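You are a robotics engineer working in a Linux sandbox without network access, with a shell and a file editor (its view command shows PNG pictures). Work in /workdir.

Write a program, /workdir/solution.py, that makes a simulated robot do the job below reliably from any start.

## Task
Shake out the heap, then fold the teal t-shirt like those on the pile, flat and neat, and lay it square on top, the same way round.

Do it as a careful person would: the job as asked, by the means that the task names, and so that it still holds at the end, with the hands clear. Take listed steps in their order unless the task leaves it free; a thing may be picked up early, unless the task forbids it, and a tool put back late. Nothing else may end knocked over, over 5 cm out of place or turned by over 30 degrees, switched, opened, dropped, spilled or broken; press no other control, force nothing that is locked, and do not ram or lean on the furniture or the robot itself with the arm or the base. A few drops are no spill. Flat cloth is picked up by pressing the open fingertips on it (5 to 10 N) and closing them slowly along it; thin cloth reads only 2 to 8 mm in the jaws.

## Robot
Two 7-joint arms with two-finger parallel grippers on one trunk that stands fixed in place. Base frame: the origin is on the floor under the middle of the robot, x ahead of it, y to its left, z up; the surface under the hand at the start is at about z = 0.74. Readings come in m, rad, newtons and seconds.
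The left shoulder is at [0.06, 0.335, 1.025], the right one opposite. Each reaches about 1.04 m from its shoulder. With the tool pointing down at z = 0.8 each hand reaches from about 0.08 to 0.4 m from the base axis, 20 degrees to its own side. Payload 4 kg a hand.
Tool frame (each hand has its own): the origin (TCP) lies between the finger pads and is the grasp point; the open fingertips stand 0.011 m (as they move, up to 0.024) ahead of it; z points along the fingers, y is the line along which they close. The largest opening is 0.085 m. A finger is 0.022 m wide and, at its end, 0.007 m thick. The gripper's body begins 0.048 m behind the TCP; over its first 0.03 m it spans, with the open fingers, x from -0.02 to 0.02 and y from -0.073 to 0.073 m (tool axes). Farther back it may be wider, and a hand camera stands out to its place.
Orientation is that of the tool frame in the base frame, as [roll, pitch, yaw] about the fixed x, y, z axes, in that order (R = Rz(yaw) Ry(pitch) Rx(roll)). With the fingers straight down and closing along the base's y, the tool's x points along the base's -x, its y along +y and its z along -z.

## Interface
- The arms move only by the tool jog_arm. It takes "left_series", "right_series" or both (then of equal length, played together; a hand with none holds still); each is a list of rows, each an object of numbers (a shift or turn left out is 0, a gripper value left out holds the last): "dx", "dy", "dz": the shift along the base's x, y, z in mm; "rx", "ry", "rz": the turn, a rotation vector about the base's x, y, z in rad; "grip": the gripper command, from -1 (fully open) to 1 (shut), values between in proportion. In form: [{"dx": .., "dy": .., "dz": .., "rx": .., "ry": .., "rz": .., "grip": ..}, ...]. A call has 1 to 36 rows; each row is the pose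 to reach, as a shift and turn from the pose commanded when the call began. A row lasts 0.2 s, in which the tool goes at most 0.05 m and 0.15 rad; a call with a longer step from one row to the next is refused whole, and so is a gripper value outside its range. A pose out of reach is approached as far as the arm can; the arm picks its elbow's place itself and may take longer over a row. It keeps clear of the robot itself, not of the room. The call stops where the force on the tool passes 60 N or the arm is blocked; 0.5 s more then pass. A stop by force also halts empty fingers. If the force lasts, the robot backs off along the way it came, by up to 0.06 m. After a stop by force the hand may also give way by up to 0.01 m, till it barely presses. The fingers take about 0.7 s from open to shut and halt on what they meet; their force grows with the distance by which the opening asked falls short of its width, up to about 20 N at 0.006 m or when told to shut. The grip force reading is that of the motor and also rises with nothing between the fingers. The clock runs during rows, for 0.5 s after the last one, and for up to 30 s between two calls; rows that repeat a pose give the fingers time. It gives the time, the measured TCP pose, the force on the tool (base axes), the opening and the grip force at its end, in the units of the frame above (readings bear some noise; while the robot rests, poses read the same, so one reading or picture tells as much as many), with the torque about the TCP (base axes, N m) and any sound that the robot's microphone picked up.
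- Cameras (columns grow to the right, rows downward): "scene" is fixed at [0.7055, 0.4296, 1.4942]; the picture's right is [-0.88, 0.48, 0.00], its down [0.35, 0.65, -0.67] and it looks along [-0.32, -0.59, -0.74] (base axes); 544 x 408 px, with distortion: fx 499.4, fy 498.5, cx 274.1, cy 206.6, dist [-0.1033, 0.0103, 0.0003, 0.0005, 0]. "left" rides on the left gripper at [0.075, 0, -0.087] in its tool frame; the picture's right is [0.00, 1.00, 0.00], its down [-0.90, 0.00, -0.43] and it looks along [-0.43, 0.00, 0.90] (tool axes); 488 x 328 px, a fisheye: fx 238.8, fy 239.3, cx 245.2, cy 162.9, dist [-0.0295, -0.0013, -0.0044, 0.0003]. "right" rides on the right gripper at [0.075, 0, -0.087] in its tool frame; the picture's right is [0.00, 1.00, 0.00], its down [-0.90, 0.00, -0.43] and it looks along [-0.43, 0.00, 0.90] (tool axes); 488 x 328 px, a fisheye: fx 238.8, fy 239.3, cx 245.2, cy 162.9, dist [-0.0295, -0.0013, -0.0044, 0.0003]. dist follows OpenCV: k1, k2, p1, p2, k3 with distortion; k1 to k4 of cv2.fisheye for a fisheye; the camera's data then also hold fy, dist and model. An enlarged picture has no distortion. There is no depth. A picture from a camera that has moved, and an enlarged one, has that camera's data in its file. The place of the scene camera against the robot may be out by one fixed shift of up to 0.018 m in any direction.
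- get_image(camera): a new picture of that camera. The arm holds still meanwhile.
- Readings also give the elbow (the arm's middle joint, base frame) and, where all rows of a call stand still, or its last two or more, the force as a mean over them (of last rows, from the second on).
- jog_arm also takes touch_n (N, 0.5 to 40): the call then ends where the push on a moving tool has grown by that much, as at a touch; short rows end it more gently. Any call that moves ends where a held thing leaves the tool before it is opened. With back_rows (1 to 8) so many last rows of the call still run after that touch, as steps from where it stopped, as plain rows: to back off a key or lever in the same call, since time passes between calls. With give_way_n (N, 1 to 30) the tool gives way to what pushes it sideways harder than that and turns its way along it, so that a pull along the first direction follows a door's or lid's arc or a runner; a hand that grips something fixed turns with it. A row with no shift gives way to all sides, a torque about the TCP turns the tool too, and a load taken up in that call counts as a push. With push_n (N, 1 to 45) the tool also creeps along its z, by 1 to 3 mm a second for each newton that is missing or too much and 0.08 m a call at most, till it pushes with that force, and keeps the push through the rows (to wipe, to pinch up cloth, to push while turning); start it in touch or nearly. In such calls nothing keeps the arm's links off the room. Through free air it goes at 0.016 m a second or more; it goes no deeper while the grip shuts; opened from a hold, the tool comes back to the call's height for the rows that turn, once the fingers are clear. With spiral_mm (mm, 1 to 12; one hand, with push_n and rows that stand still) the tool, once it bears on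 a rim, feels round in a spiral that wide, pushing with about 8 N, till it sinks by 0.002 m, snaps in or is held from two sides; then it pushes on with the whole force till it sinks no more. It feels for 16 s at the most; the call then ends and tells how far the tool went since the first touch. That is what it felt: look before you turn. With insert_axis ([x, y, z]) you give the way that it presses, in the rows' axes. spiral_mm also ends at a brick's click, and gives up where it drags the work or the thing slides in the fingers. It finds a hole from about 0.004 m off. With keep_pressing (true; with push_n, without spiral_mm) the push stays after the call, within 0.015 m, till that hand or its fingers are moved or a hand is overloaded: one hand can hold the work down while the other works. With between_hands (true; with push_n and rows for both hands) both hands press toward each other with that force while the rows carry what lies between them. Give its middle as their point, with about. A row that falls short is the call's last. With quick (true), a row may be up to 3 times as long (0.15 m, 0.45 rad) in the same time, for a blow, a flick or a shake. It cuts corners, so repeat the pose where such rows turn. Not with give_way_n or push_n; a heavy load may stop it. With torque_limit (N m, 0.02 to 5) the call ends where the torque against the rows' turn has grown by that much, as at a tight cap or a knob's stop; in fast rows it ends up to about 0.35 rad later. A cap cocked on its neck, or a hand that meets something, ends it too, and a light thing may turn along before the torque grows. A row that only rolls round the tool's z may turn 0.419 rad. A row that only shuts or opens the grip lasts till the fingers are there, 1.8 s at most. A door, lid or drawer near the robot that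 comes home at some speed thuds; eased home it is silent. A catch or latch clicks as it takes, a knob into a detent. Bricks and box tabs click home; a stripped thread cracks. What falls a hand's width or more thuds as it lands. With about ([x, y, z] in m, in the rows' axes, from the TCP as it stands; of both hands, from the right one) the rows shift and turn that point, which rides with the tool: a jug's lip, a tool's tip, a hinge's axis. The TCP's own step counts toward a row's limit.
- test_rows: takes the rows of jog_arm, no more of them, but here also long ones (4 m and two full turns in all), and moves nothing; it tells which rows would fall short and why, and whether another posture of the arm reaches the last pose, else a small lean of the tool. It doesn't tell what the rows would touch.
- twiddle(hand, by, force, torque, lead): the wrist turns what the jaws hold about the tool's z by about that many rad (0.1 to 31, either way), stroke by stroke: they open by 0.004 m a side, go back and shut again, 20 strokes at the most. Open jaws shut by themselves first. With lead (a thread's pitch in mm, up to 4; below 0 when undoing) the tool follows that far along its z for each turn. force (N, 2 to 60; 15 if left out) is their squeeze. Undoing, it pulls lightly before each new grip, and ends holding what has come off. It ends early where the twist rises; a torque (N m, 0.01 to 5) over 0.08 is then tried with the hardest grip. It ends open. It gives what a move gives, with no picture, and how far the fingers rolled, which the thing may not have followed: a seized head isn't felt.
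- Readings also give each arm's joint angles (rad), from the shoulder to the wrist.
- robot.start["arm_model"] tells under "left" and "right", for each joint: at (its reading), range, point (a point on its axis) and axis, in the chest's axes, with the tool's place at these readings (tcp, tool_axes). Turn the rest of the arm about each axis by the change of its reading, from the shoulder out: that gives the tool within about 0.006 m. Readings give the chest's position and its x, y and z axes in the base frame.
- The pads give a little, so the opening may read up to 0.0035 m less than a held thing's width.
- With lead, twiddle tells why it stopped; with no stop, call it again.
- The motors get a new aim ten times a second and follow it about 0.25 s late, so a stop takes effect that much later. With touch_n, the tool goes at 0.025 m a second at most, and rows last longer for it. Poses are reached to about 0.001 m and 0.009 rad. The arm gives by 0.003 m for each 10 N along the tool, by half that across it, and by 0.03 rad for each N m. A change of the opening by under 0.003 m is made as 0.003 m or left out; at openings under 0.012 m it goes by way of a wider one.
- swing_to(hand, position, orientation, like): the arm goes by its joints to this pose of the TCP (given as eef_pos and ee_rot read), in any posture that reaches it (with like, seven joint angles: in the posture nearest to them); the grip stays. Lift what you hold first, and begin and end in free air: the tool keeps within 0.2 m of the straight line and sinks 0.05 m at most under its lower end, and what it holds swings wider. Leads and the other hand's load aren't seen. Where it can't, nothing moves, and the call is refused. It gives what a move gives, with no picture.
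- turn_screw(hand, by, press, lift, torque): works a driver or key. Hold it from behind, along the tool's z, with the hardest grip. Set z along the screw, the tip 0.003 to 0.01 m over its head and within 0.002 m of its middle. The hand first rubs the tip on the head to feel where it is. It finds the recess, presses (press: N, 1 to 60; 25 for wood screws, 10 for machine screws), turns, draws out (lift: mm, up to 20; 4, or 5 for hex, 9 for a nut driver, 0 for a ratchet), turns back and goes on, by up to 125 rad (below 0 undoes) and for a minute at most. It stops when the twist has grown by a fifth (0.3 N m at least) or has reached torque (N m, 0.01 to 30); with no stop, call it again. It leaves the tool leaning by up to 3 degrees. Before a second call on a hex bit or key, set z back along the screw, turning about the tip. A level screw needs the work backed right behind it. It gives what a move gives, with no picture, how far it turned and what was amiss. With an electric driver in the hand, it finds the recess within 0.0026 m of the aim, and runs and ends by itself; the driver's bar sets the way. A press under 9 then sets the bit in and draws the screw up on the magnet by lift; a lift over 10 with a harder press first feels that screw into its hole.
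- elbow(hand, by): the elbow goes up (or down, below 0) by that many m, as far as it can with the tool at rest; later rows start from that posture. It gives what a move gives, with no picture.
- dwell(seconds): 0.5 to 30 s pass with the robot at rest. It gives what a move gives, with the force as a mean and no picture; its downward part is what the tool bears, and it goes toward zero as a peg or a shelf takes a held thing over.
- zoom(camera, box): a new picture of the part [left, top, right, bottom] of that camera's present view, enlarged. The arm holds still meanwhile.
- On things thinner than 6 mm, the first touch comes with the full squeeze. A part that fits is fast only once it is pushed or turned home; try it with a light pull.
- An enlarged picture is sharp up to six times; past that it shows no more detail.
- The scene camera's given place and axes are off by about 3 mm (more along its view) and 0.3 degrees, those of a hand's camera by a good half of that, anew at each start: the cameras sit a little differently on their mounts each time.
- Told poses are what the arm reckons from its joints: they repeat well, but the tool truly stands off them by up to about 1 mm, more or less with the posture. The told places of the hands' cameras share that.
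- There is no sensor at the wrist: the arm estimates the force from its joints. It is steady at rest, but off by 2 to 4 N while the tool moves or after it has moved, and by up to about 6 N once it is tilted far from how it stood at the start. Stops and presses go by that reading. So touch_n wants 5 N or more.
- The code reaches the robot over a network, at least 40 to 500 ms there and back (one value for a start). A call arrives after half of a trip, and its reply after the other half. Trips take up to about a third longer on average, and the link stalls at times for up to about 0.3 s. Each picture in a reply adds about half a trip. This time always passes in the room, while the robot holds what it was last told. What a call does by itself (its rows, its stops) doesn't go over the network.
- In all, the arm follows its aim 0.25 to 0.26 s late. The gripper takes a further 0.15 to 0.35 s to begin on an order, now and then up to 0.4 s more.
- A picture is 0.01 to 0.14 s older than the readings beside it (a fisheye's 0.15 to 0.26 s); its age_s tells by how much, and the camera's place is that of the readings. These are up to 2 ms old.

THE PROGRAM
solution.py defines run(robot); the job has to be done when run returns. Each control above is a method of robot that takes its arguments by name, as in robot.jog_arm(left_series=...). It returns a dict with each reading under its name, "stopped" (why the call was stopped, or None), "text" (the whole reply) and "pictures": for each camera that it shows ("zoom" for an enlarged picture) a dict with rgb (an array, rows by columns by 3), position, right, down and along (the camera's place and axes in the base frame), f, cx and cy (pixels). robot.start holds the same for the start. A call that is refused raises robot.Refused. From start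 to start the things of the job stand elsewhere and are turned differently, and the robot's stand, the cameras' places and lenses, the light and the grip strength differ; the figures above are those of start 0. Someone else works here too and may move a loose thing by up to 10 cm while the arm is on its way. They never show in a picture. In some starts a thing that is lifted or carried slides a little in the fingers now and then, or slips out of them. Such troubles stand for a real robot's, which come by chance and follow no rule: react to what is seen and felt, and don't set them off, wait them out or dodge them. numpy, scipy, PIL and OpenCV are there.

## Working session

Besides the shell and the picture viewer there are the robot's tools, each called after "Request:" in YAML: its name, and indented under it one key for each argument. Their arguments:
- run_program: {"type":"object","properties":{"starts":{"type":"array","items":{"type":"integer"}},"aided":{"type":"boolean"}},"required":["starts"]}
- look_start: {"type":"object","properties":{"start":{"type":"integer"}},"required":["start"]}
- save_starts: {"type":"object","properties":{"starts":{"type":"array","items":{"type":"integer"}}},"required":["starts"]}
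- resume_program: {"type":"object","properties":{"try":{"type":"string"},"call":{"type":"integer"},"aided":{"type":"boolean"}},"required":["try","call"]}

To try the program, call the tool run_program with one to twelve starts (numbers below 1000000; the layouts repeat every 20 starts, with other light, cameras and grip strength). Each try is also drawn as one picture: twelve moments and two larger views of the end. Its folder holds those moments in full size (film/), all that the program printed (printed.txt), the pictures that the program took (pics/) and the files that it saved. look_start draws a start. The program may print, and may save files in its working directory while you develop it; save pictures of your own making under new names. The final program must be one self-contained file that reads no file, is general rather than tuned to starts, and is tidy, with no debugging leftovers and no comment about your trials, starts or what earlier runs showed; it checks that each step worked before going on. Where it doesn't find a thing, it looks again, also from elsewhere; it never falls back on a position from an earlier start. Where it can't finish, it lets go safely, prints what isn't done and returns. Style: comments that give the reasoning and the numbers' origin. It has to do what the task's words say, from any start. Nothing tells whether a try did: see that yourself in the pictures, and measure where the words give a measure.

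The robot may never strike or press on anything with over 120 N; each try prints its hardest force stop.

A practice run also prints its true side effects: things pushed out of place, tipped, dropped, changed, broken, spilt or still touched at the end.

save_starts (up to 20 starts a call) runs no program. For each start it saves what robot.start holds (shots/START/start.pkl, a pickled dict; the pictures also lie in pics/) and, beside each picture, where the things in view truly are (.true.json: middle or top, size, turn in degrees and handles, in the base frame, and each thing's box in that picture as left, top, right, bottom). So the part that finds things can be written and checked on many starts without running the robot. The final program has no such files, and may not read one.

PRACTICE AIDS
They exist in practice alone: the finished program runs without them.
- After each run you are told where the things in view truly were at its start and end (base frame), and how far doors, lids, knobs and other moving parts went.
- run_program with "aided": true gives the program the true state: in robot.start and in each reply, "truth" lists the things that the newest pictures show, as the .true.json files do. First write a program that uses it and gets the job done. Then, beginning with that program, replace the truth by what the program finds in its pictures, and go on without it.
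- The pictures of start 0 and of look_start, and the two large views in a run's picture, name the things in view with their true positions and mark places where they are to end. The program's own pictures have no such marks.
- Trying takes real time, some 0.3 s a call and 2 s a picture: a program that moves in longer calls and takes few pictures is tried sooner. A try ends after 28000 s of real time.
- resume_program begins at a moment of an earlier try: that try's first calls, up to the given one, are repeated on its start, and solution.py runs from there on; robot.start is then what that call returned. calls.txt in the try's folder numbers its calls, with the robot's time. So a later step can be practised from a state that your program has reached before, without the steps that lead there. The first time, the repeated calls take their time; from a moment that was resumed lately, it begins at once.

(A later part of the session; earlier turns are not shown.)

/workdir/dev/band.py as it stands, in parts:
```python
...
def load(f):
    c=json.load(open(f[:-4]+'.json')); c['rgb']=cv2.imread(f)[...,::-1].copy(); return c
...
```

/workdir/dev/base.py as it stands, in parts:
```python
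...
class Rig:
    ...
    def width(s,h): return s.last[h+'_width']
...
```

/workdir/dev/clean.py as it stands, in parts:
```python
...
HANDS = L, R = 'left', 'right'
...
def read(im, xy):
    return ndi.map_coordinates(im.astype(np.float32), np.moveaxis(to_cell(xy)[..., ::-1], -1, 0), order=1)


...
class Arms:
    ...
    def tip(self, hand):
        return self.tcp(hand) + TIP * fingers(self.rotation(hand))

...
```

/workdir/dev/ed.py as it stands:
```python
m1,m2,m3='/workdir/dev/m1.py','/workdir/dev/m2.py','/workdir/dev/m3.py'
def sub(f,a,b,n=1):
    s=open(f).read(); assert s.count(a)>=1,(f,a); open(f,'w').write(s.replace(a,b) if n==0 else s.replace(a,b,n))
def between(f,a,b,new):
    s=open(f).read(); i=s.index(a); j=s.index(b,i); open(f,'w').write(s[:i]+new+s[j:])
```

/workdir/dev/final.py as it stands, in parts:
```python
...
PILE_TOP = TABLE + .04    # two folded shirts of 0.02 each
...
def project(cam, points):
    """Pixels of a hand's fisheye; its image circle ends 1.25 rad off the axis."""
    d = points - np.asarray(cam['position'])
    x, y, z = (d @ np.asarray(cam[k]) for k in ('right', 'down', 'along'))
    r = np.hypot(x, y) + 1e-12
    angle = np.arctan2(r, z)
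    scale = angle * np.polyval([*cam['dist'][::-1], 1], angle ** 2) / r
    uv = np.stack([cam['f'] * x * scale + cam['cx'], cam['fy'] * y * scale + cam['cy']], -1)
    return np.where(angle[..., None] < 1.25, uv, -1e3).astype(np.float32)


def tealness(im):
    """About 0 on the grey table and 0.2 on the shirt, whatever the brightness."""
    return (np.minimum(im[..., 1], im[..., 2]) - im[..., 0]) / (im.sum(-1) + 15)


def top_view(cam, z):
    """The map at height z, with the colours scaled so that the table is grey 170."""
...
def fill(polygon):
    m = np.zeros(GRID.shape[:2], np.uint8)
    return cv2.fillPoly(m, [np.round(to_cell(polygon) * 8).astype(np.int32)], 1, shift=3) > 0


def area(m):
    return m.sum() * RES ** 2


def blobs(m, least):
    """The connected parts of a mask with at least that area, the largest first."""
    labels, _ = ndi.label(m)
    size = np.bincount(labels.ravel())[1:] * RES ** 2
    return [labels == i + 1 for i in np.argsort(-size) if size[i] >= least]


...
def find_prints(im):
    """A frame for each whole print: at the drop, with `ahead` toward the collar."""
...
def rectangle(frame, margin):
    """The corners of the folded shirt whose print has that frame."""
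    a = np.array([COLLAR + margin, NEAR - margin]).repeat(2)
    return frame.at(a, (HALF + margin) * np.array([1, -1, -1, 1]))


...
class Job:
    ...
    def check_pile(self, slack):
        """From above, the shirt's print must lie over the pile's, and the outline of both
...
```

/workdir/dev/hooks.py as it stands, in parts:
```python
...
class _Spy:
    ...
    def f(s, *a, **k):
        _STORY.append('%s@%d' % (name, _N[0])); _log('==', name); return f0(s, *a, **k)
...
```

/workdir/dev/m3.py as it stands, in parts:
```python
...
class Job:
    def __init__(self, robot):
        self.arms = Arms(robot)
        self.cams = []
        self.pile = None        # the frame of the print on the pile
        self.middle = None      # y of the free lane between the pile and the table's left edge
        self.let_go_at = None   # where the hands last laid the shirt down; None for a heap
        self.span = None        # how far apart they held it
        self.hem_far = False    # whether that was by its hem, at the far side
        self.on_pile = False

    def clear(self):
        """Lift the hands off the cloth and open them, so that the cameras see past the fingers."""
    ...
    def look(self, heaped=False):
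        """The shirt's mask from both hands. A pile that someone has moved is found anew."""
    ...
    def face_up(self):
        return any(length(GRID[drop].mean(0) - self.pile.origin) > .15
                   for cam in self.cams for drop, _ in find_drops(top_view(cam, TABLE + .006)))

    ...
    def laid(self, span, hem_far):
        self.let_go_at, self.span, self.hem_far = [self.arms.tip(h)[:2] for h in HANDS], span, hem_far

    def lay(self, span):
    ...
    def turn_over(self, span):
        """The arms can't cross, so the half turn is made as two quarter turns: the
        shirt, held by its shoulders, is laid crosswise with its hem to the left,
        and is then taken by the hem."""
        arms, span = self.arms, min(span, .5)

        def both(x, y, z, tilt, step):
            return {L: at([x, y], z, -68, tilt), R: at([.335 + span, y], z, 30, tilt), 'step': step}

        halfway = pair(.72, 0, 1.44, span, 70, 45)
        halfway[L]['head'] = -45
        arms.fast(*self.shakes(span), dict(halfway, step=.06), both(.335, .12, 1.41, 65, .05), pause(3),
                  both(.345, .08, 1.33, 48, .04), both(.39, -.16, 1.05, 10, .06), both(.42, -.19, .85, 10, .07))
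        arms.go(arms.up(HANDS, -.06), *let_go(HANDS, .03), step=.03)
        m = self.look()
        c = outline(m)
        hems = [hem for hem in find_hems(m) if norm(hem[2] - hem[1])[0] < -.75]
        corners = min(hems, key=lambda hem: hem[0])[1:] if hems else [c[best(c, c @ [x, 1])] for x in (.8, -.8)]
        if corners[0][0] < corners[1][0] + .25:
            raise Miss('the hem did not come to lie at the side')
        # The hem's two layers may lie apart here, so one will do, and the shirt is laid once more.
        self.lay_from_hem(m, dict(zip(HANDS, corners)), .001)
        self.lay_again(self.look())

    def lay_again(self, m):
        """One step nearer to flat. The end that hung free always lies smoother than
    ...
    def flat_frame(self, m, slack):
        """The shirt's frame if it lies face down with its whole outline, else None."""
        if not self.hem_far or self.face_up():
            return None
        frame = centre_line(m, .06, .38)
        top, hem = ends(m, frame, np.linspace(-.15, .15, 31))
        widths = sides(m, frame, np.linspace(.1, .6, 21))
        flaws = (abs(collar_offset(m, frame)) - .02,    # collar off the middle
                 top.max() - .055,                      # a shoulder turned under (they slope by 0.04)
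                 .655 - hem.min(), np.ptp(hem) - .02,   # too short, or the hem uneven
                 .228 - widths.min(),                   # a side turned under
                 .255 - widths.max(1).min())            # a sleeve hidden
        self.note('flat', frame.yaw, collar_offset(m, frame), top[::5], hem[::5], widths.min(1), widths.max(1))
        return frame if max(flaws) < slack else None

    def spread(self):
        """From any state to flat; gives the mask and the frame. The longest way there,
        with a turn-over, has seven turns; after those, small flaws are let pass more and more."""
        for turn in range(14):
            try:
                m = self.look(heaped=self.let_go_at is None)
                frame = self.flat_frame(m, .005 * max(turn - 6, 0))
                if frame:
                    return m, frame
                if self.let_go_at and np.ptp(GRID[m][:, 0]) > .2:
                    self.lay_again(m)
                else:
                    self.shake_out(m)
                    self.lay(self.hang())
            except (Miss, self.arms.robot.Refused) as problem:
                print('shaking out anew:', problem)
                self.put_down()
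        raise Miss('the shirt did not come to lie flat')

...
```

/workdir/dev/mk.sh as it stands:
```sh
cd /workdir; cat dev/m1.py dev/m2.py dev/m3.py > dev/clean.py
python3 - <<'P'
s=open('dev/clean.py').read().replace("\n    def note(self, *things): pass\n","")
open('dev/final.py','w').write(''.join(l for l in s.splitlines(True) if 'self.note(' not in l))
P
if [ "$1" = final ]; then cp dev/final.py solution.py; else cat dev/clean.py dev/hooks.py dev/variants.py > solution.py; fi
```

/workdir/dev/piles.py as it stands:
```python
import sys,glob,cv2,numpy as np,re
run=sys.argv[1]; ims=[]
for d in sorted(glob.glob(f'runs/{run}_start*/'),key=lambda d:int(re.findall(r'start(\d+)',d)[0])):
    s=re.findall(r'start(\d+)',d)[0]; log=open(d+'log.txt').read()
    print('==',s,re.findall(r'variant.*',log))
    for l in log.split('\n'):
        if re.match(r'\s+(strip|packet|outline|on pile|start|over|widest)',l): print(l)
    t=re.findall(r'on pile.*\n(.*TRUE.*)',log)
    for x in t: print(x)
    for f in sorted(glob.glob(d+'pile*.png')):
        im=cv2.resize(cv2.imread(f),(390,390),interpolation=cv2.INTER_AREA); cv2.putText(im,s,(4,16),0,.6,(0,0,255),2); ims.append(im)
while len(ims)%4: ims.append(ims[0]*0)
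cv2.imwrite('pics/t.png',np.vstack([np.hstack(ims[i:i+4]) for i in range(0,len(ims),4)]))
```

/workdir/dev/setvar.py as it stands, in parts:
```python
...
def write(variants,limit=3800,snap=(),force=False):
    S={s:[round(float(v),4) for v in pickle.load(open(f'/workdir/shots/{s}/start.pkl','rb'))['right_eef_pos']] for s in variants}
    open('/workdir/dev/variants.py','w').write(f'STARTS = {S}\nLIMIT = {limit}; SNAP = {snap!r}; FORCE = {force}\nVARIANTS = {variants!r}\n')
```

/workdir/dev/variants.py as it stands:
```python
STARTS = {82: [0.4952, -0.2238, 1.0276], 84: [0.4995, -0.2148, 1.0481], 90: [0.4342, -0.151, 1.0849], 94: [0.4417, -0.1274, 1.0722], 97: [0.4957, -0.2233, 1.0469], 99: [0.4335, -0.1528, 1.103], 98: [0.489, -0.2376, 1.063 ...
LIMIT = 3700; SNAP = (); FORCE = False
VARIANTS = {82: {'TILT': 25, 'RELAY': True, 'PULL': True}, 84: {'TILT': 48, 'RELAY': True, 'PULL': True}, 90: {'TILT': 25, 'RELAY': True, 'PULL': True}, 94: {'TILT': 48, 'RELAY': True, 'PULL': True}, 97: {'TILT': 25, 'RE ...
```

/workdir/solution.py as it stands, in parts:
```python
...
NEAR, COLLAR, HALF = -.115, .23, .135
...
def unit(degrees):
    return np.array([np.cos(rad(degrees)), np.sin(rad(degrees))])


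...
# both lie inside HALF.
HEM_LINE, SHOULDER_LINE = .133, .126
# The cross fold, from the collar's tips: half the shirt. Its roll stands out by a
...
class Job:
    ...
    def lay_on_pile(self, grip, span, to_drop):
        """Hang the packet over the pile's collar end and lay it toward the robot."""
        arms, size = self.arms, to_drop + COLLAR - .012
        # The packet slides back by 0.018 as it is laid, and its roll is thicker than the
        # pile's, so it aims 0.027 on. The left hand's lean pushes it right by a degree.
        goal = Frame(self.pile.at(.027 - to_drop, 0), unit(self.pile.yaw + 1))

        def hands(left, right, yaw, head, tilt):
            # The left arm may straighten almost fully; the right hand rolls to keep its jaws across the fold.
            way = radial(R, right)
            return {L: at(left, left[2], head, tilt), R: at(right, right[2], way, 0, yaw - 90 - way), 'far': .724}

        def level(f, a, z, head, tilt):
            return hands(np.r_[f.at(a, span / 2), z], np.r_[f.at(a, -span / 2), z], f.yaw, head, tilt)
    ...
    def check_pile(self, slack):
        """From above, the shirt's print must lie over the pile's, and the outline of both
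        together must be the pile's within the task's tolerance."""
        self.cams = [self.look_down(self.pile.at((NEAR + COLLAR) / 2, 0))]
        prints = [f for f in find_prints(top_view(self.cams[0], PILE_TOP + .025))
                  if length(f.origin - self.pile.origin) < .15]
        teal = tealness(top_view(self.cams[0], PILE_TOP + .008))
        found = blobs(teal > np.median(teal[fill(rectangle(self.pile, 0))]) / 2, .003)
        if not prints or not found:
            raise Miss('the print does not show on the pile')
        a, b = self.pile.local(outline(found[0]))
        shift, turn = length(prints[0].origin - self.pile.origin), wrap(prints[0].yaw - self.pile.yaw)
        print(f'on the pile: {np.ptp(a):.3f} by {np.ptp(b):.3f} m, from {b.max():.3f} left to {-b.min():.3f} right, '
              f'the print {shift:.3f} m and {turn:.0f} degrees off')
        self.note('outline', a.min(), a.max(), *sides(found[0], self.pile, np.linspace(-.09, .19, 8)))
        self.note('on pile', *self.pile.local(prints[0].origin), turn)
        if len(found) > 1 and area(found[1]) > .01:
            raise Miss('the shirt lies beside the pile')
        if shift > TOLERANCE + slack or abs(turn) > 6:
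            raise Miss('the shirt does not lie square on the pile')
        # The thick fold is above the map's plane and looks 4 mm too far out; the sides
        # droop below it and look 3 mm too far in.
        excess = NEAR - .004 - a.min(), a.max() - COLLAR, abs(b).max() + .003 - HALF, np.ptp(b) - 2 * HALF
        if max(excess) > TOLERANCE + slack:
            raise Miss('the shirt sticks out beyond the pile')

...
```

```bash
cd /workdir && python3 - <<'E'
exec(open('/workdir/dev/ed.py').read())
sub(m3,'''        self.lay_again(self.look())

''','''        self.just_turned = True

''')
sub(m3,'''        self.on_pile = False

    def clear''','''        self.just_turned = self.on_pile = False

    def clear''')
sub(m3,'''        self.let_go_at, self.span, self.hem_far = [self.arms.tip(h)[:2] for h in HANDS], span, hem_far
''','''        self.let_go_at = [self.arms.tip(h)[:2] for h in HANDS]
        self.span, self.hem_far, self.just_turned = span, hem_far, False
''')
sub(m3,"if not self.hem_far or self.face_up():","if not self.hem_far or self.just_turned or self.face_up():")
sub(m3,"for turn in range(14):","for turn in range(15):")
sub(m3,"max(turn - 6, 0)","max(turn - 7, 0)")
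sub(m3,'''The longest way there,
        with a turn-over, has seven turns; after those, small flaws are let pass more and more.''','''With a turn-over that
        is six turns; from the eighth on, small flaws are let pass more and more.''')
E
sh dev/mk.sh; cd /tmp/w && python3 /workdir/dev/dry.py uft 2>&1 | tail -70
```

```text
hem
    ['lay_again', 'lay_from_hem', 'lay_away'] gap 0.39 low 0.97 q1 [-2.  -2.1] [ 0.1 -0.6] [np.float64(0.4), np.float64(0.9)]
    ['lay_again', 'lay_from_hem', 'lay_away'] gap 0.35 low 0.88 q1 [-2.  -2.1] [ 0.4 -0.1] [np.float64(-0.2), np.float64(0.4)]
T
turn
    ['turn_over', 'lay_from_hem', 'lay_away'] gap 0.41 low 0.97 q1 [-0.6 -2.4] [ 0.2 -0.6] [np.float64(1.2), np.float64(1.3)]
    ['turn_over', 'lay_from_hem', 'lay_away'] gap 0.37 low 0.88 q1 [-0.6 -2.4] [ 0.5 -0.1] [np.float64(0.1), np.float64(0.6)]
    ['new', 'look', 'clear'] gap 0.23 low 0.97 q1 [0.1 0. ] [0.1 0. ] [np.float64(2.7), np.float64(2.4)]
     flat 1.969 -0.002 [0.037 0.013 0.005 0.016 0.005 0.016 0.038] [0.683 0.682 0.682 0.682 0.682 0.681 0.681] [0.228 0.228] [0.299 0.301]
side 7 right
    swing gap 0.03 ['<lambda>', 'fold_side', 'pinch']
    ['<lambda>', 'fold_side', 'pinch'] gap 0.05 low 0.80 q1 [ 0.7 -0.1] [ 0.8 -0.1] [np.float64(-0.0), np.float64(-0.3)]
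     flap 0.083 0.159
    ['attempt', '<lambda>', 'fold_side'] gap 0.08 low 0.78 q1 [-0.1 -0.1] [0.8 0.2] [np.float64(0.8), np.float64(-0.6)]
side 7 left
     flap 0.083 0.117
over
     strip 1.872 0.0 [0.14  0.14  0.14  0.141 0.141 0.141 0.14  0.14  0.14  0.141 0.141] [0.141 0.141 0.141 0.14  0.14  0.14  0.141 0.141 0.141 0.141 0.14 ]
pile
     packet 1.948 1.651 [0.119 0.119] [0.14  0.139 0.139 0.14  0.141 0.139] [0.139 0.14  0.14  0.141 0.14  0.14 ]
     start 0.337 0.0
back
    ['new', 'look', 'clear'] gap 0.23 low 0.97 q1 [0.1 0. ] [0.1 0. ] [np.float64(2.7), np.float64(2.4)]
side 8 right
    swing gap 0.03 ['<lambda>', 'fold_side', 'pinch']
    ['<lambda>', 'fold_side', 'pinch'] gap 0.05 low 0.80 q1 [ 0.6 -0.1] [ 0.8 -0.1] [np.float64(-0.0), np.float64(-0.3)]
    ['attempt', '<lambda>', 'fold_side'] gap 0.08 low 0.78 q1 [-0.2 -0.1] [0.8 0.2] [np.float64(0.8), np.float64(-0.6)]
side 8 left
over
pile
     start 0.338 0.0
back
    ['new', 'look', 'clear'] gap 0.23 low 0.97 q1 [0.1 0. ] [0.1 0. ] [np.float64(2.7), np.float64(2.4)]
side 12 right
    swing gap 0.03 ['<lambda>', 'fold_side', 'pinch']
    ['<lambda>', 'fold_side', 'pinch'] gap 0.05 low 0.80 q1 [ 0.7 -0.2] [ 0.8 -0.1] [np.float64(0.1), np.float64(-0.3)]
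    ['attempt', '<lambda>', 'fold_side'] gap 0.06 low 0.78 q1 [ 0.  -0.2] [0.8 0.1] [np.float64(0.8), np.float64(-0.6)]
side 12 left
    ['attempt', '<lambda>', 'fold_side'] gap 0.12 low 0.80 q1 [ 0.1 -0.5] [0.5 0.5] [np.float64(-0.6), np.float64(0.6)]
over
pile
     start 0.338 14.0
back
    ['new', 'look', 'clear'] gap 0.23 low 0.97 q1 [0.1 0. ] [0.1 0. ] [np.float64(2.7), np.float64(2.4)]
side 18 right
    swing gap 0.03 ['<lambda>', 'fold_side', 'pinch']
    ['<lambda>', 'fold_side', 'pinch'] gap 0.05 low 0.80 q1 [ 0.7 -0.2] [ 0.8 -0.1] [np.float64(0.1), np.float64(-0.3)]
    ['attempt', '<lambda>', 'fold_side'] gap 0.06 low 0.78 q1 [ 0.  -0.2] [0.8 0.1] [np.float64(0.8), np.float64(-0.6)]
side 18 left
    ['attempt', '<lambda>', 'fold_side'] gap 0.12 low 0.80 q1 [ 0.1 -0.5] [0.5 0.5] [np.float64(-0.6), np.float64(0.6)]
over
pile
     start 0.338 0.0
back
    ['new', 'look', 'clear'] gap 0.23 low 0.97 q1 [0.1 0. ] [0.1 0. ] [np.float64(2.7), np.float64(2.4)]
side 10 right
    swing gap 0.03 ['<lambda>', 'fold_side', 'pinch']
    ['<lambda>', 'fold_side', 'pinch'] gap 0.05 low 0.80 q1 [ 0.7 -0.2] [ 0.8 -0.1] [np.float64(0.1), np.float64(-0.3)]
    ['attempt', '<lambda>', 'fold_side'] gap 0.06 low 0.78 q1 [ 0.  -0.2] [0.8 0.1] [np.float64(0.8), np.float64(-0.6)]
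side 10 left
    ['attempt', '<lambda>', 'fold_side'] gap 0.12 low 0.80 q1 [ 0.1 -0.5] [0.5 0.5] [np.float64(-0.6), np.float64(0.6)]
over
pile
     start 0.338 5.0
back
    ['new', 'look', 'clear'] gap 0.23 low 0.97 q1 [0.1 0. ] [0.1 0. ] [np.float64(2.7), np.float64(2.4)]
tuck
   MISS the side did not stay folded in
tuck
   MISS the side did not stay folded in
```

```bash
cd /workdir && cat > /tmp/chk.py <<'E'
import glob,json,re,pickle,cv2
exec(open('/workdir/dev/final.py').read())
def cam(f):
    c=json.load(open(f)); c['rgb']=cv2.imread(f.replace('.json','.png'))[...,::-1].copy(); return c
for d in sorted(glob.glob('/workdir/runs/02[35]_*')):
    piles=sorted(glob.glob(d+'/pile*.png'))
    if not piles: continue
    n=int(re.findall(r'pile(\d+)',piles[0])[0])
    R_=[f for f in sorted(glob.glob(d+'/pics/*right.json')) if int(f.split('/')[-1][:3])<=n]
    down=[f for f in R_ if json.load(open(f))['position'][1]<-.35]
    j=Job.__new__(Job); j.pile=min(find_prints(top_view(cam(down[-2]),PILE_TOP)),key=lambda f:f.origin[1])
    c=cam(down[-1]); j.look_down=lambda xy:c
    teal=tealness(top_view(c,PILE_TOP+.008)); bl=blobs(teal>np.median(teal[fill(rectangle(j.pile,0))])/2,.0005)
    print(d[-10:],[round(area(b),4) for b in bl],end=' ')
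    try: j.check_pile(0); print('      OK')
    except Miss as e: print('     ',e)
E
python3 /tmp/chk.py
```

```text
Traceback (most recent call last):
  File "/tmp/chk.py", line 11, in <module>
    j=Job.__new__(Job); j.pile=min(find_prints(top_view(cam(down[-2]),PILE_TOP)),key=lambda f:f.origin[1])
                                                            ~~~~^^^^
IndexError: list index out of range
```

```bash
cd /workdir && ls runs/025_start90/pics | grep -v json | tr '\n' ' '; ls runs/023_start60/pics | grep -v json | tr '\n' ' '; ls runs/025_start90/pile*
```

```text
000_left.png 000_right.png 000_scene.png 006_left.png 007_right.png 010_right.png 017_left.png 026_right.png 042_left.png 043_right.png 058_left.png 060_right.png 079_left.png 080_right.png 091_left.png 092_right.png 102_left.png 103_right.png 114_left.png 115_right.png 117_right.png 129_right.png 131_zoom.png 142_right.png 143_zoom.png 150_right.png 151_zoom.png 000_left.png 000_right.png 000_scene.png 006_left.png 007_right.png 010_right.png 016_left.png 025_right.png 040_left.png 041_right.png 058_left.png 059_right.png 075_left.png 076_right.png 090_left.png 091_right.png 108_left.png 109_right.png 119_left.png 120_right.png 130_left.png 131_right.png 141_left.png 142_right.png 144_right.png 157_right.png 158_zoom.png runs/025_start90/pile096.png
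runs/025_start90/pile107.png
runs/025_start90/pile114.png
```

```bash
cd /workdir && sed -i "s|    n=int(re.findall.*|    n=int(sorted(glob.glob(d+'/pics/*zoom.json'))[0].split('/')[-1][:3])|" /tmp/chk.py && python3 /tmp/chk.py
```

```text
23_start60 [np.float64(0.0894)] on the pile: 0.366 by 0.304 m, from 0.135 left to 0.169 right, the print 0.003 m and -1 degrees off
      the shirt sticks out beyond the pile
23_start62 [np.float64(0.0848)] on the pile: 0.358 by 0.287 m, from 0.135 left to 0.152 right, the print 0.005 m and -4 degrees off
      OK
23_start64 [np.float64(0.084)] on the pile: 0.367 by 0.283 m, from 0.135 left to 0.148 right, the print 0.003 m and -2 degrees off
      OK
23_start67 [np.float64(0.0856)] on the pile: 0.352 by 0.290 m, from 0.144 left to 0.146 right, the print 0.016 m and 0 degrees off
      OK
23_start68 [np.float64(0.0967)] on the pile: 0.367 by 0.319 m, from 0.149 left to 0.171 right, the print 0.010 m and 3 degrees off
      the shirt sticks out beyond the pile
23_start70 [np.float64(0.0853)] on the pile: 0.368 by 0.276 m, from 0.135 left to 0.141 right, the print 0.004 m and 1 degrees off
      OK
23_start71 [np.float64(0.0919)] on the pile: 0.376 by 0.304 m, from 0.136 left to 0.168 right, the print 0.013 m and -2 degrees off
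      the shirt sticks out beyond the pile
23_start72 [np.float64(0.0873)] on the pile: 0.356 by 0.301 m, from 0.168 left to 0.133 right, the print 0.009 m and 1 degrees off
      the shirt sticks out beyond the pile
23_start74 [np.float64(0.0826)] on the pile: 0.352 by 0.298 m, from 0.163 left to 0.135 right, the print 0.019 m and 4 degrees off
      the shirt sticks out beyond the pile
23_start75 [np.float64(0.0907)] on the pile: 0.374 by 0.302 m, from 0.138 left to 0.164 right, the print 0.007 m and -2 degrees off
      the shirt sticks out beyond the pile
23_start78 [np.float64(0.0839)] on the pile: 0.366 by 0.286 m, from 0.133 left to 0.153 right, the print 0.003 m and -0 degrees off
      OK
23_start79 [np.float64(0.0843)] on the pile: 0.356 by 0.302 m, from 0.142 left to 0.160 right, the print 0.005 m and -1 degrees off
      the shirt sticks out beyond the pile
5_start102 [np.float64(0.0866)] on the pile: 0.363 by 0.298 m, from 0.151 left to 0.147 right, the print 0.007 m and -3 degrees off
      the shirt sticks out beyond the pile
5_start104 [np.float64(0.0881)] on the pile: 0.367 by 0.302 m, from 0.135 left to 0.167 right, the print 0.012 m and -1 degrees off
      the shirt sticks out beyond the pile
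25_start81 [np.float64(0.0848)] on the pile: 0.361 by 0.296 m, from 0.134 left to 0.162 right, the print 0.010 m and -5 degrees off
      the shirt sticks out beyond the pile
25_start82 [np.float64(0.0846)] on the pile: 0.359 by 0.289 m, from 0.153 left to 0.136 right, the print 0.008 m and -1 degrees off
      OK
25_start83 [np.float64(0.0854)] on the pile: 0.367 by 0.294 m, from 0.136 left to 0.158 right, the print 0.003 m and -3 degrees off
      the shirt sticks out beyond the pile
25_start84 [np.float64(0.0853)] on the pile: 0.348 by 0.299 m, from 0.142 left to 0.157 right, the print 0.004 m and -3 degrees off
      the shirt sticks out beyond the pile
25_start86 [np.float64(0.0829)] on the pile: 0.352 by 0.280 m, from 0.135 left to 0.145 right, the print 0.012 m and 0 degrees off
      OK
25_start90 [np.float64(0.0833)] on the pile: 0.369 by 0.268 m, from 0.134 left to 0.134 right, the print 0.006 m and -2 degrees off
      OK
25_start94 [np.float64(0.0856)] on the pile: 0.366 by 0.294 m, from 0.134 left to 0.160 right, the print 0.010 m and -1 degrees off
      the shirt sticks out beyond the pile
25_start97 [np.float64(0.0869)] on the pile: 0.371 by 0.296 m, from 0.144 left to 0.152 right, the print 0.005 m and 2 degrees off
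      the shirt sticks out beyond the pile
25_start98 [np.float64(0.0812)] on the pile: 0.366 by 0.272 m, from 0.134 left to 0.138 right, the print 0.012 m and -1 degrees off
      OK
25_start99 [np.float64(0.0887)] on the pile: 0.375 by 0.298 m, from 0.139 left to 0.159 right, the print 0.015 m and -4 degrees off
      the shirt sticks out beyond the pile
```

```bash
cd /workdir && python3 - <<'E'
exec(open('/workdir/dev/ed.py').read())
sub(m3,"HEM_LINE, SHOULDER_LINE = .133, .126","HEM_LINE, SHOULDER_LINE = .132, .125")
sub(m3,"unit(self.pile.yaw + 1))","unit(self.pile.yaw + 1.5))")
sub(m3,"so it aims 0.027 on. The left hand's lean pushes it right by a degree.","so it aims 0.027 on. The left hand's lean pushes it 1.5 degrees right.")
sub(m3,'''        # The thick fold is above the map's plane and looks 4 mm too far out; the sides
        # droop below it and look 3 mm too far in.
        excess = NEAR - .004 - a.min(), a.max() - COLLAR, abs(b).max() + .003 - HALF, np.ptp(b) - 2 * HALF
''','''        # The thick fold is above the map's plane and looks 4 mm too far out. A side that
        # overhangs droops below it and looks 3 mm too far in, while on the other side
        # the pile shows and adds to the width.
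        excess = NEAR - .004 - a.min(), a.max() - COLLAR, abs(b).max() + .003 - HALF, np.ptp(b) - .003 - 2 * HALF
''')
open('dev/variants.py','w').write("STARTS = {0: [0, 0, 0]}\nLIMIT = 7600; SNAP = (); FORCE = False\nVARIANTS = {}\n")
E
sh dev/mk.sh; python3 -c "exec(open('solution.py').read().replace(\"open('log.txt', 'w')\",'None'))"
```

```text
(no output)
```

Request:
run_program:
  starts: [105,109,113,116,112,132,152,110,111,100,107,115]
  aided: true

```text
start 105: the program ran to its end; ended at 661 s after 171 calls; force stops 0; side effects: none; picture: runs/027_start105/film.png
truly, at the start (base frame, m): teal t-shirt middle [0.494, -0.145, 0.793], its own corners (two of the hem, then the upper outer ends) [[0.574, -0.175, 0.742], [0.546, -0.16, 0.742], [0.591, -0.064, 0.751], [0.571, -0.097, 0.748]], the middle of its top edge [0.465, -0.153, 0.836], 11% lying open
truly, at the end (base frame, m): teal t-shirt middle [0.445, -0.557, 0.793], its own corners (two of the hem, then the upper outer ends) [[0.599, -0.499, 0.784], [0.55, -0.588, 0.803], [0.494, -0.608, 0.79], [0.505, -0.465, 0.788]], the middle of its top edge [0.616, -0.531, 0.783], 27% lying open
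variant 0 None
on the pile: 0.358 by 0.282 m, from 0.135 left to 0.147 right, the print 0.009 m and -2 degrees off
CHECK OK
done: the shirt lies folded on the pile
shake_out@7 754 hang_by@28 661 lay_from_hem@40 456 hang_by@53 557 turn_over@58 lay_from_hem@65 464 hang_by@78 493 lay_from_hem@90 448 hang_by@103 535 lay_from_hem@115 479 fold_side@130 fold_side@139 fold_over@148 take_packet@158 calls 171 real 4785

start 109: the program ran to its end; ended at 744 s after 184 calls; force stops 0; side effects: none; picture: runs/027_start109/film.png
truly, at the start (base frame, m): teal t-shirt middle [0.494, -0.145, 0.793], its own corners (two of the hem, then the upper outer ends) [[0.574, -0.175, 0.742], [0.546, -0.161, 0.742], [0.591, -0.064, 0.751], [0.571, -0.097, 0.748]], the middle of its top edge [0.465, -0.153, 0.836], 11% lying open
truly, at the end (base frame, m): teal t-shirt middle [0.449, -0.535, 0.793], its own corners (two of the hem, then the upper outer ends) [[0.572, -0.504, 0.789], [0.555, -0.62, 0.786], [0.555, -0.616, 0.788], [0.533, -0.461, 0.791]], the middle of its top edge [0.628, -0.542, 0.781], 27% lying open
variant 0 None
on the pile: 0.360 by 0.281 m, from 0.142 left to 0.138 right, the print 0.013 m and 0 degrees off
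CHECK OK
done: the shirt lies folded on the pile
shake_out@7 746 hang_by@28 509 hang_by@40 640 hang_by@52 435 hang_by@64 719 lay_from_hem@76 446 hang_by@91 523 turn_over@96 lay_from_hem@103 476 hang_by@116 573 lay_from_hem@128 464 fold_side@143 fold_side@152 fold_over@161 take_packet@171 calls 184 real 5557

start 113: the program ran to its end; ended at 579 s after 146 calls; force stops 0; side effects: none; picture: runs/027_start113/film.png
truly, at the start (base frame, m): teal t-shirt middle [0.506, -0.135, 0.793], its own corners (two of the hem, then the upper outer ends) [[0.426, -0.105, 0.742], [0.454, -0.119, 0.742], [0.409, -0.216, 0.751], [0.429, -0.183, 0.748]], the middle of its top edge [0.535, -0.127, 0.836], 11% lying open; folded t-shirt middle [0.425, -0.579, 0.769], turned -93.0 degrees; folded t-shirt middle [0.439, -0.58, 0.749], turned -94.0 degrees
truly, at the end (base frame, m): teal t-shirt middle [0.432, -0.585, 0.794], its own corners (two of the hem, then the upper outer ends) [[0.592, -0.534, 0.808], [0.591, -0.629, 0.796], [0.431, -0.657, 0.8], [0.497, -0.512, 0.788]], the middle of its top edge [0.593, -0.589, 0.793], 25% lying open
variant 0 None
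on the pile: 0.362 by 0.273 m, from 0.134 left to 0.139 right, the print 0.012 m and -3 degrees off
CHECK OK
done: the shirt lies folded on the pile
shake_out@7 767 hang_by@28 619 lay_from_hem@40 447 hang_by@53 542 turn_over@58 lay_from_hem@65 491 hang_by@78 645 lay_from_hem@90 462 fold_side@105 fold_side@114 fold_over@123 take_packet@133 calls 146 real 4597

start 116: the program ran to its end; ended at 718 s after 179 calls; force stops 0; side effects: none; picture: runs/027_start116/film.png
truly, at the start (base frame, m): teal t-shirt middle [0.494, -0.145, 0.793], its own corners (two of the hem, then the upper outer ends) [[0.574, -0.175, 0.742], [0.546, -0.16, 0.742], [0.591, -0.064, 0.751], [0.571, -0.097, 0.748]], the middle of its top edge [0.465, -0.153, 0.836], 11% lying open
truly, at the end (base frame, m): teal t-shirt middle [0.436, -0.622, 0.793], its own corners (two of the hem, then the upper outer ends) [[0.55, -0.571, 0.789], [0.57, -0.652, 0.781], [0.525, -0.617, 0.784], [0.496, -0.57, 0.803]], the middle of its top edge [0.609, -0.59, 0.781], 26% lying open
variant 0 None
shaking out anew: the shirt slipped out of the fingers
on the pile: 0.368 by 0.281 m, from 0.134 left to 0.147 right, the print 0.008 m and -2 degrees off
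CHECK OK
done: the shirt lies folded on the pile
shake_out@7 733 hang_by@28 put_down@32 shake_out@41 763 hang_by@62 438 hang_by@74 496 hang_by@86 555 turn_over@91 lay_from_hem@98 474 hang_by@111 603 lay_from_hem@123 495 fold_side@138 fold_side@147 fold_over@156 take_packet@166 calls 179 real 5450

start 112: the program ran to its end; ended at 536 s after 133 calls; force stops 0; side effects: none; picture: runs/027_start112/film.png
truly, at the start (base frame, m): teal t-shirt middle [0.494, -0.145, 0.793], its own corners (two of the hem, then the upper outer ends) [[0.574, -0.175, 0.742], [0.546, -0.16, 0.742], [0.591, -0.064, 0.751], [0.571, -0.097, 0.748]], the middle of its top edge [0.465, -0.153, 0.836], 11% lying open
truly, at the end (base frame, m): teal t-shirt middle [0.453, -0.638, 0.794], its own corners (two of the hem, then the upper outer ends) [[0.588, -0.632, 0.793], [0.541, -0.705, 0.801], [0.558, -0.642, 0.8], [0.505, -0.561, 0.807]], the middle of its top edge [0.638, -0.669, 0.781], 27% lying open
variant 0 None
on the pile: 0.368 by 0.288 m, from 0.153 left to 0.135 right, the print 0.017 m and 1 degrees off
CHECK OK
done: the shirt lies folded on the pile
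shake_out@7 777 hang_by@28 383 hang_by@40 361 turn_over@45 lay_from_hem@52 426 hang_by@65 445 lay_from_hem@77 436 fold_side@92 fold_side@101 fold_over@110 take_packet@120 calls 133 real 4512

start 132: the program ran to its end; ended at 995 s after 248 calls; force stops 0; side effects: tee is still touched; picture: runs/027_start132/film.png
truly, at the start (base frame, m): teal t-shirt middle [0.494, -0.145, 0.793], its own corners (two of the hem, then the upper outer ends) [[0.574, -0.175, 0.742], [0.546, -0.16, 0.742], [0.591, -0.064, 0.751], [0.571, -0.097, 0.748]], the middle of its top edge [0.465, -0.153, 0.836], 11% lying open
truly, at the end (base frame, m): teal t-shirt middle [0.405, -0.095, 0.749], its own corners (two of the hem, then the upper outer ends) [[0.627, -0.224, 0.742], [0.288, -0.375, 0.755], [0.663, -0.162, 0.743], [0.329, 0.186, 0.761]], the middle of its top edge [0.452, 0.147, 0.742], 48% lying open; folded t-shirt middle [0.459, -0.658, 0.769], turned -102.0 degrees; folded t-shirt middle [0.471, -0.658, 0.749], turned -103.0 degrees
variant 0 None
shaking out anew: the controller broke the call off; the robot may have moved
lowering the shirt where it is: a move ended early: out of reach
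shaking out anew: the fingers got no cloth
on the pile: 0.361 by 0.307 m, from 0.173 left to 0.134 right, the print 0.004 m and -1 degrees off
attempt 1: the shirt sticks out beyond the pile
time limit
shake_out@7 put_down@13 shake_out@22 699 hang_by@44 524 hang_by@56 649 hang_by@68 519 hang_by@80 put_down@86 shake_out@93 776 hang_by@114 658 hang_by@126 633 turn_over@131 lay_from_hem@138 487 hang_by@151 549 lay_from_hem@163 469 fold_side@176 fold_side@185 fold_over@194 take_packet@204 put_down@217 take_back@219 put_down@223 shake_out@231 774 calls 248 real 7696

start 152: the program ran to its end; ended at 1210 s after 315 calls; force stops 0; side effects: none; picture: runs/027_start152/film.png
truly, at the start (base frame, m): teal t-shirt middle [0.494, -0.145, 0.793], its own corners (two of the hem, then the upper outer ends) [[0.574, -0.175, 0.742], [0.546, -0.16, 0.742], [0.591, -0.064, 0.751], [0.571, -0.097, 0.748]], the middle of its top edge [0.465, -0.153, 0.836], 11% lying open
truly, at the end (base frame, m): teal t-shirt middle [0.52, -0.056, 0.773], its own corners (two of the hem, then the upper outer ends) [[0.639, -0.112, 0.797], [0.469, -0.076, 0.83], [0.511, 0.027, 0.77], [0.399, -0.022, 0.741]], the middle of its top edge [0.601, -0.148, 0.754], 16% lying open
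variant 0 None
on the pile: 0.377 by 0.302 m, from 0.166 left to 0.136 right, the print 0.017 m and 2 degrees off
attempt 1: the shirt sticks out beyond the pile
shaking out anew: the shirt did not come loose
shaking out anew: a move ended early: out of reach
shaking out anew: the shirt slipped out of the fingers
time limit
shake_out@7 780 hang_by@28 669 lay_from_hem@40 464 hang_by@53 550 turn_over@58 lay_from_hem@65 477 hang_by@78 649 lay_from_hem@90 488 fold_side@105 fold_side@114 fold_over@123 take_packet@133 put_down@146 take_back@148 put_down@152 shake_out@160 put_down@164 shake_out@172 737 hang_by@193 580 hang_by@205 540 turn_over@210 lay_from_hem@217 480 put_down@223 shake_out@232 771 hang_by@253 622 hang_by@265 706 turn_over@270 lay_from_hem@277 476 hang_by@290 496 lay_from_hem@302 495 put_down@310 calls 315 real 7818

start 110: the program ran to its end; ended at 825 s after 197 calls; force stops 0; side effects: none; picture: runs/027_start110/film.png
truly, at the start (base frame, m): teal t-shirt middle [0.498, -0.122, 0.78], its own corners (two of the hem, then the upper outer ends) [[0.372, -0.118, 0.742], [0.519, -0.111, 0.741], [0.4, -0.244, 0.741], [0.42, -0.058, 0.741]], the middle of its top edge [0.633, -0.152, 0.743], 13% lying open
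truly, at the end (base frame, m): teal t-shirt middle [0.446, -0.63, 0.793], its own corners (two of the hem, then the upper outer ends) [[0.576, -0.614, 0.792], [0.547, -0.676, 0.797], [0.514, -0.656, 0.791], [0.535, -0.564, 0.788]], the middle of its top edge [0.62, -0.633, 0.787], 26% lying open
variant 0 None
on the pile: 0.383 by 0.294 m, from 0.158 left to 0.136 right, the print 0.017 m and -0 degrees off
attempt 1: the shirt sticks out beyond the pile
on the pile: 0.357 by 0.281 m, from 0.151 left to 0.131 right, the print 0.016 m and 1 degrees off
CHECK OK
done: the shirt lies folded on the pile
shake_out@7 761 hang_by@28 723 lay_from_hem@40 475 fold_side@53 fold_side@62 fold_over@71 take_packet@81 put_down@94 take_back@96 put_down@100 shake_out@108 754 hang_by@129 699 lay_from_hem@141 469 fold_side@156 fold_side@165 fold_over@174 take_packet@184 calls 197 real 5977

start 111: the program ran to its end; ended at 1174 s after 303 calls; force stops 0; side effects: tee is still touched; picture: runs/027_start111/film.png
truly, at the start (base frame, m): teal t-shirt middle [0.506, -0.135, 0.793], its own corners (two of the hem, then the upper outer ends) [[0.426, -0.105, 0.742], [0.454, -0.119, 0.742], [0.409, -0.216, 0.751], [0.429, -0.183, 0.748]], the middle of its top edge [0.535, -0.127, 0.836], 11% lying open
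truly, at the end (base frame, m): teal t-shirt middle [0.618, -0.12, 0.744], its own corners (two of the hem, then the upper outer ends) [[0.966, 0.118, 0.753], [0.98, -0.342, 0.755], [0.422, -0.354, 0.741], [0.433, 0.109, 0.747]], the middle of its top edge [0.31, -0.124, 0.742], 93% lying open
variant 0 None
on the pile: 0.394 by 0.295 m, from 0.146 left to 0.149 right, the print 0.006 m and 1 degrees off
attempt 1: the shirt sticks out beyond the pile
on the pile: 0.368 by 0.276 m, from 0.135 left to 0.141 right, the print 0.010 m and -6 degrees off
attempt 2: the shirt does not lie square on the pile
time limit
shake_out@7 775 hang_by@28 403 hang_by@40 458 hang_by@52 480 turn_over@57 lay_from_hem@64 485 hang_by@77 517 lay_from_hem@89 459 fold_side@104 fold_side@113 fold_over@122 take_packet@132 put_down@145 take_back@147 put_down@151 shake_out@159 779 hang_by@180 707 lay_from_hem@192 461 fold_side@207 fold_side@216 fold_over@225 take_packet@235 put_down@248 take_back@250 put_down@254 shake_out@262 775 hang_by@283 646 lay_from_hem@295 494 calls 303 real 7769

start 100: the program ran to its end; ended at 667 s after 168 calls; force stops 0; side effects: none; picture: runs/027_start100/film.png
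truly, at the start (base frame, m): teal t-shirt middle [0.494, -0.145, 0.793], its own corners (two of the hem, then the upper outer ends) [[0.574, -0.175, 0.742], [0.546, -0.16, 0.742], [0.591, -0.064, 0.751], [0.571, -0.097, 0.748]], the middle of its top edge [0.465, -0.153, 0.836], 11% lying open
truly, at the end (base frame, m): teal t-shirt middle [0.451, -0.613, 0.792], its own corners (two of the hem, then the upper outer ends) [[0.586, -0.565, 0.786], [0.587, -0.658, 0.786], [0.535, -0.667, 0.788], [0.523, -0.538, 0.788]], the middle of its top edge [0.625, -0.597, 0.788], 27% lying open
variant 0 None
shaking out anew: the shirt slipped out of the fingers
on the pile: 0.358 by 0.280 m, from 0.134 left to 0.146 right, the print 0.014 m and -2 degrees off
CHECK OK
done: the shirt lies folded on the pile
shake_out@7 778 hang_by@28 621 lay_from_hem@40 478 hang_by@55 571 turn_over@60 lay_from_hem@67 put_down@72 shake_out@81 777 hang_by@102 647 lay_from_hem@114 431 fold_side@127 fold_side@136 fold_over@145 take_packet@155 calls 168 real 5364

start 107: the program ran to its end; ended at 725 s after 173 calls; force stops 0; side effects: none; picture: runs/027_start107/film.png
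truly, at the start (base frame, m): teal t-shirt middle [0.506, -0.135, 0.793], its own corners (two of the hem, then the upper outer ends) [[0.426, -0.105, 0.742], [0.454, -0.119, 0.742], [0.409, -0.216, 0.751], [0.429, -0.183, 0.748]], the middle of its top edge [0.535, -0.127, 0.836], 11% lying open
truly, at the end (base frame, m): teal t-shirt middle [0.445, -0.499, 0.794], its own corners (two of the hem, then the upper outer ends) [[0.554, -0.452, 0.805], [0.573, -0.558, 0.786], [0.537, -0.515, 0.784], [0.488, -0.407, 0.791]], the middle of its top edge [0.621, -0.486, 0.788], 26% lying open
variant 0 None
on the pile: 0.363 by 0.273 m, from 0.135 left to 0.138 right, the print 0.008 m and 2 degrees off
CHECK OK
done: the shirt lies folded on the pile
shake_out@7 773 hang_by@28 620 lay_from_hem@40 463 hang_by@53 487 turn_over@58 lay_from_hem@65 461 hang_by@78 596 lay_from_hem@90 479 hang_by@105 533 lay_from_hem@117 468 fold_side@132 fold_side@141 fold_over@150 take_packet@160 calls 173 real 5205

start 115: the program ran to its end; ended at 622 s after 149 calls; force stops 0; side effects: none; picture: runs/027_start115/film.png
truly, at the start (base frame, m): teal t-shirt middle [0.494, -0.145, 0.793], its own corners (two of the hem, then the upper outer ends) [[0.574, -0.175, 0.742], [0.546, -0.16, 0.742], [0.591, -0.064, 0.751], [0.571, -0.097, 0.748]], the middle of its top edge [0.465, -0.153, 0.836], 11% lying open; folded t-shirt middle [0.464, -0.522, 0.769], turned -81.0 degrees
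truly, at the end (base frame, m): teal t-shirt middle [0.458, -0.521, 0.795], its own corners (two of the hem, then the upper outer ends) [[0.565, -0.427, 0.807], [0.608, -0.553, 0.794], [0.551, -0.548, 0.788], [0.444, -0.489, 0.788]], the middle of its top edge [0.624, -0.499, 0.781], 25% lying open
variant 0 None
on the pile: 0.354 by 0.281 m, from 0.134 left to 0.147 right, the print 0.011 m and -2 degrees off
CHECK OK
done: the shirt lies folded on the pile
shake_out@7 718 hang_by@28 472 hang_by@40 315 hang_by@52 287 turn_over@57 lay_from_hem@64 365 hang_by@76 607 lay_from_hem@88 465 fold_side@101 fold_side@110 fold_over@126 take_packet@136 calls 149 real 4779
```

```bash
cd /workdir && python3 dev/piles.py 027 | grep -v widest
```

```text
== 100 ['variant 0 None']
   strip 1 2 [103,104,109,110,114,119,122,121,124,129,130] [104,105,110,111,113,114,121,124,125,128,129]
   packet 510 -3 [119,116] [129,125,124,126,127,127] [124,124,125,127,126,126]
   start 335 0
   outline -116 242 [130,130,129,128,133,134,134,133] [129,132,133,134,137,140,145,143]
   on pile 13 -5 -2
== 105 ['variant 0 None']
   strip 2 -2 [114,114,112,114,120,120,122,122,126,128,130] [109,113,115,117,121,125,127,127,127,127,125]
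   packet 2 1 [105,109] [128,125,125,128,128,129] [129,126,126,127,127,126]
   start 325 0
   outline -114 244 [132,129,129,129,132,134,135,133] [135,134,138,140,144,147,145,139]
   on pile 9 2 -2
== 107 ['variant 0 None']
   strip 2 4 [104,120,114,110,118,121,123,125,125,127,127] [109,113,115,115,119,120,122,126,126,126,126]
   packet 2 -1 [116,117] [130,126,127,127,130,128] [127,127,126,128,130,129]
   start 335 0
   outline -123 240 [129,128,127,128,131,134,135,134] [130,129,128,129,132,131,138,133]
   on pile 8 2 2
== 109 ['variant 0 None']
   strip 1 2 [109,110,109,110,111,114,115,116,119,122,122] [106,109,110,113,116,115,118,117,118,117,120]
   packet 1 -1 [119,119] [121,118,120,121,121,118] [120,119,119,120,122,125]
   start 337 0
   outline -117 243 [128,128,130,132,132,138,142,142] [130,128,126,128,130,134,138,136]
   on pile 13 1 5
== 110 ['variant 0 None']
   strip 685 2 [115,113,112,113,117,118,120,119,118,118,117] [112,114,117,118,116,115,113,116,119,119,118]
   packet 654 654 [126,128] [122,121,121,120,122,119] [123,122,120,121,119,116]
   start 345 8
   outline -132 250 [130,129,133,137,144,150,154,159] [130,130,128,129,132,133,136,134]
   on pile 13 12 -209
   strip 3 8 [109,106,106,106,108,113,115,119,120,120,120] [107,111,111,109,108,114,116,119,119,119,119]
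   packet 2 532 [117,118] [120,119,121,122,121,121] [121,120,122,121,123,120]
   start 335 9
   outline -116 242 [133,132,130,130,136,142,149,151] [127,127,125,126,130,130,130,130]
   on pile 11 11 1
   TRUE [[140,63],[135,-40],[158,40],[146,70],[237,19]] [[-126,-125],[211,-128],[212,162],[-132,119]] 0.818
== 111 ['variant 0 None']
   strip 555 -4 [113,115,118,120,123,127,126,128,127,127,126] [116,118,117,117,118,122,125,127,128,130,129]
   packet 303 1 [138,134] [130,130,129,129,129,129] [131,129,130,130,128,126]
   start 354 2
   outline -147 248 [129,132,133,136,140,145,145,144] [132,133,134,134,139,144,150,149]
   on pile 4 4 1
   strip 327 4 [111,111,113,112,114,116,120,121,121,121,122] [106,110,113,115,117,119,121,120,120,120,119]
   packet -1 -1 [117,115] [123,124,122,121,119,120] [126,123,121,120,120,119]
   start 334 3
   outline -121 247 [131,130,131,134,134,135,135,135] [130,129,128,132,137,140,141,137]
   on pile 8 -6 -6
   TRUE [[121,38],[142,-72],[149,-10],[141,69],[241,3]] [[-142,118],[-128,-135],[215,-147],[215,137]] 0.815
   TRUE [[191,39],[192,-34],[126,-73],[151,87],[229,-11]] [[-101,125],[-114,-113],[204,-142],[226,115]] 0.815
== 112 ['variant 0 None']
   strip 2 8 [110,112,113,115,115,119,120,120,122,127,125] [109,111,112,116,120,122,123,123,123,123,120]
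   packet 5 5 [110,107] [130,126,126,127,127,122] [128,126,123,125,129,126]
   start 326 14
   outline -119 249 [136,136,139,145,150,154,150,151] [131,131,129,132,134,135,135,135]
   on pile 12 13 1
== 113 ['variant 0 None']
   strip 1 8 [107,110,111,111,116,121,121,122,121,119,116] [110,113,114,115,115,116,116,119,120,124,121]
   packet -2 -3 [95,94] [123,123,122,121,123,122] [124,122,121,122,123,121]
   start 312 0
   outline -114 248 [130,130,127,127,131,133,134,132] [129,130,128,132,136,139,139,137]
   on pile 10 -7 -3
== 115 ['variant 0 None']
   strip 683 0 [103,108,110,113,118,121,121,121,120,119,119] [110,111,111,108,111,115,118,120,123,124,122]
   packet -3 -4 [110,108] [124,120,120,122,123,123] [121,121,121,123,123,121]
   start 327 0
   outline -116 239 [130,129,127,129,132,132,134,131] [131,129,127,130,132,136,143,145]
   on pile 11 2 -2
== 116 ['variant 0 None']
   strip 1 2 [105,106,105,107,110,117,120,121,120,124,127] [104,105,104,108,113,118,121,122,123,121,124]
   packet 152 -1 [123,123] [125,123,123,121,125,126] [122,120,122,124,124,127]
   start 341 0
   outline -128 241 [129,128,127,128,132,133,134,133] [130,129,127,130,135,134,147,140]
   on pile 8 -2 -2
== 132 ['variant 0 None']
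   strip -2 0 [110,112,111,113,116,118,119,121,124,128,127] [103,107,112,116,119,127,126,126,125,123,122]
   packet -1 -5 [117,111] [130,129,127,124,126,123] [133,129,126,125,126,125]
   start 332 15
   outline -125 236 [138,139,147,154,158,160,167,173] [131,130,128,130,133,133,133,134]
   on pile 4 0 -1
   TRUE [[169,79],[163,-17],[136,43],[99,136],[220,16]] [[-117,-125],[205,-120],[191,174],[-114,120]] 0.821
== 152 ['variant 0 None']
   strip 1 0 [118,119,122,121,123,124,125,128,131,130,129] [117,118,117,120,125,128,132,131,130,127,124]
   packet 3 2 [118,120] [136,132,133,131,131,129] [135,133,133,131,129,129]
   start 337 14
   outline -126 250 [132,134,140,147,153,158,164,166] [133,129,127,130,132,134,133,133]
   on pile 17 5 2
   TRUE [[153,86],[149,-16],[121,-17],[124,93],[227,15]] [[-109,-138],[229,-110],[202,165],[-123,123]] 0.819
```

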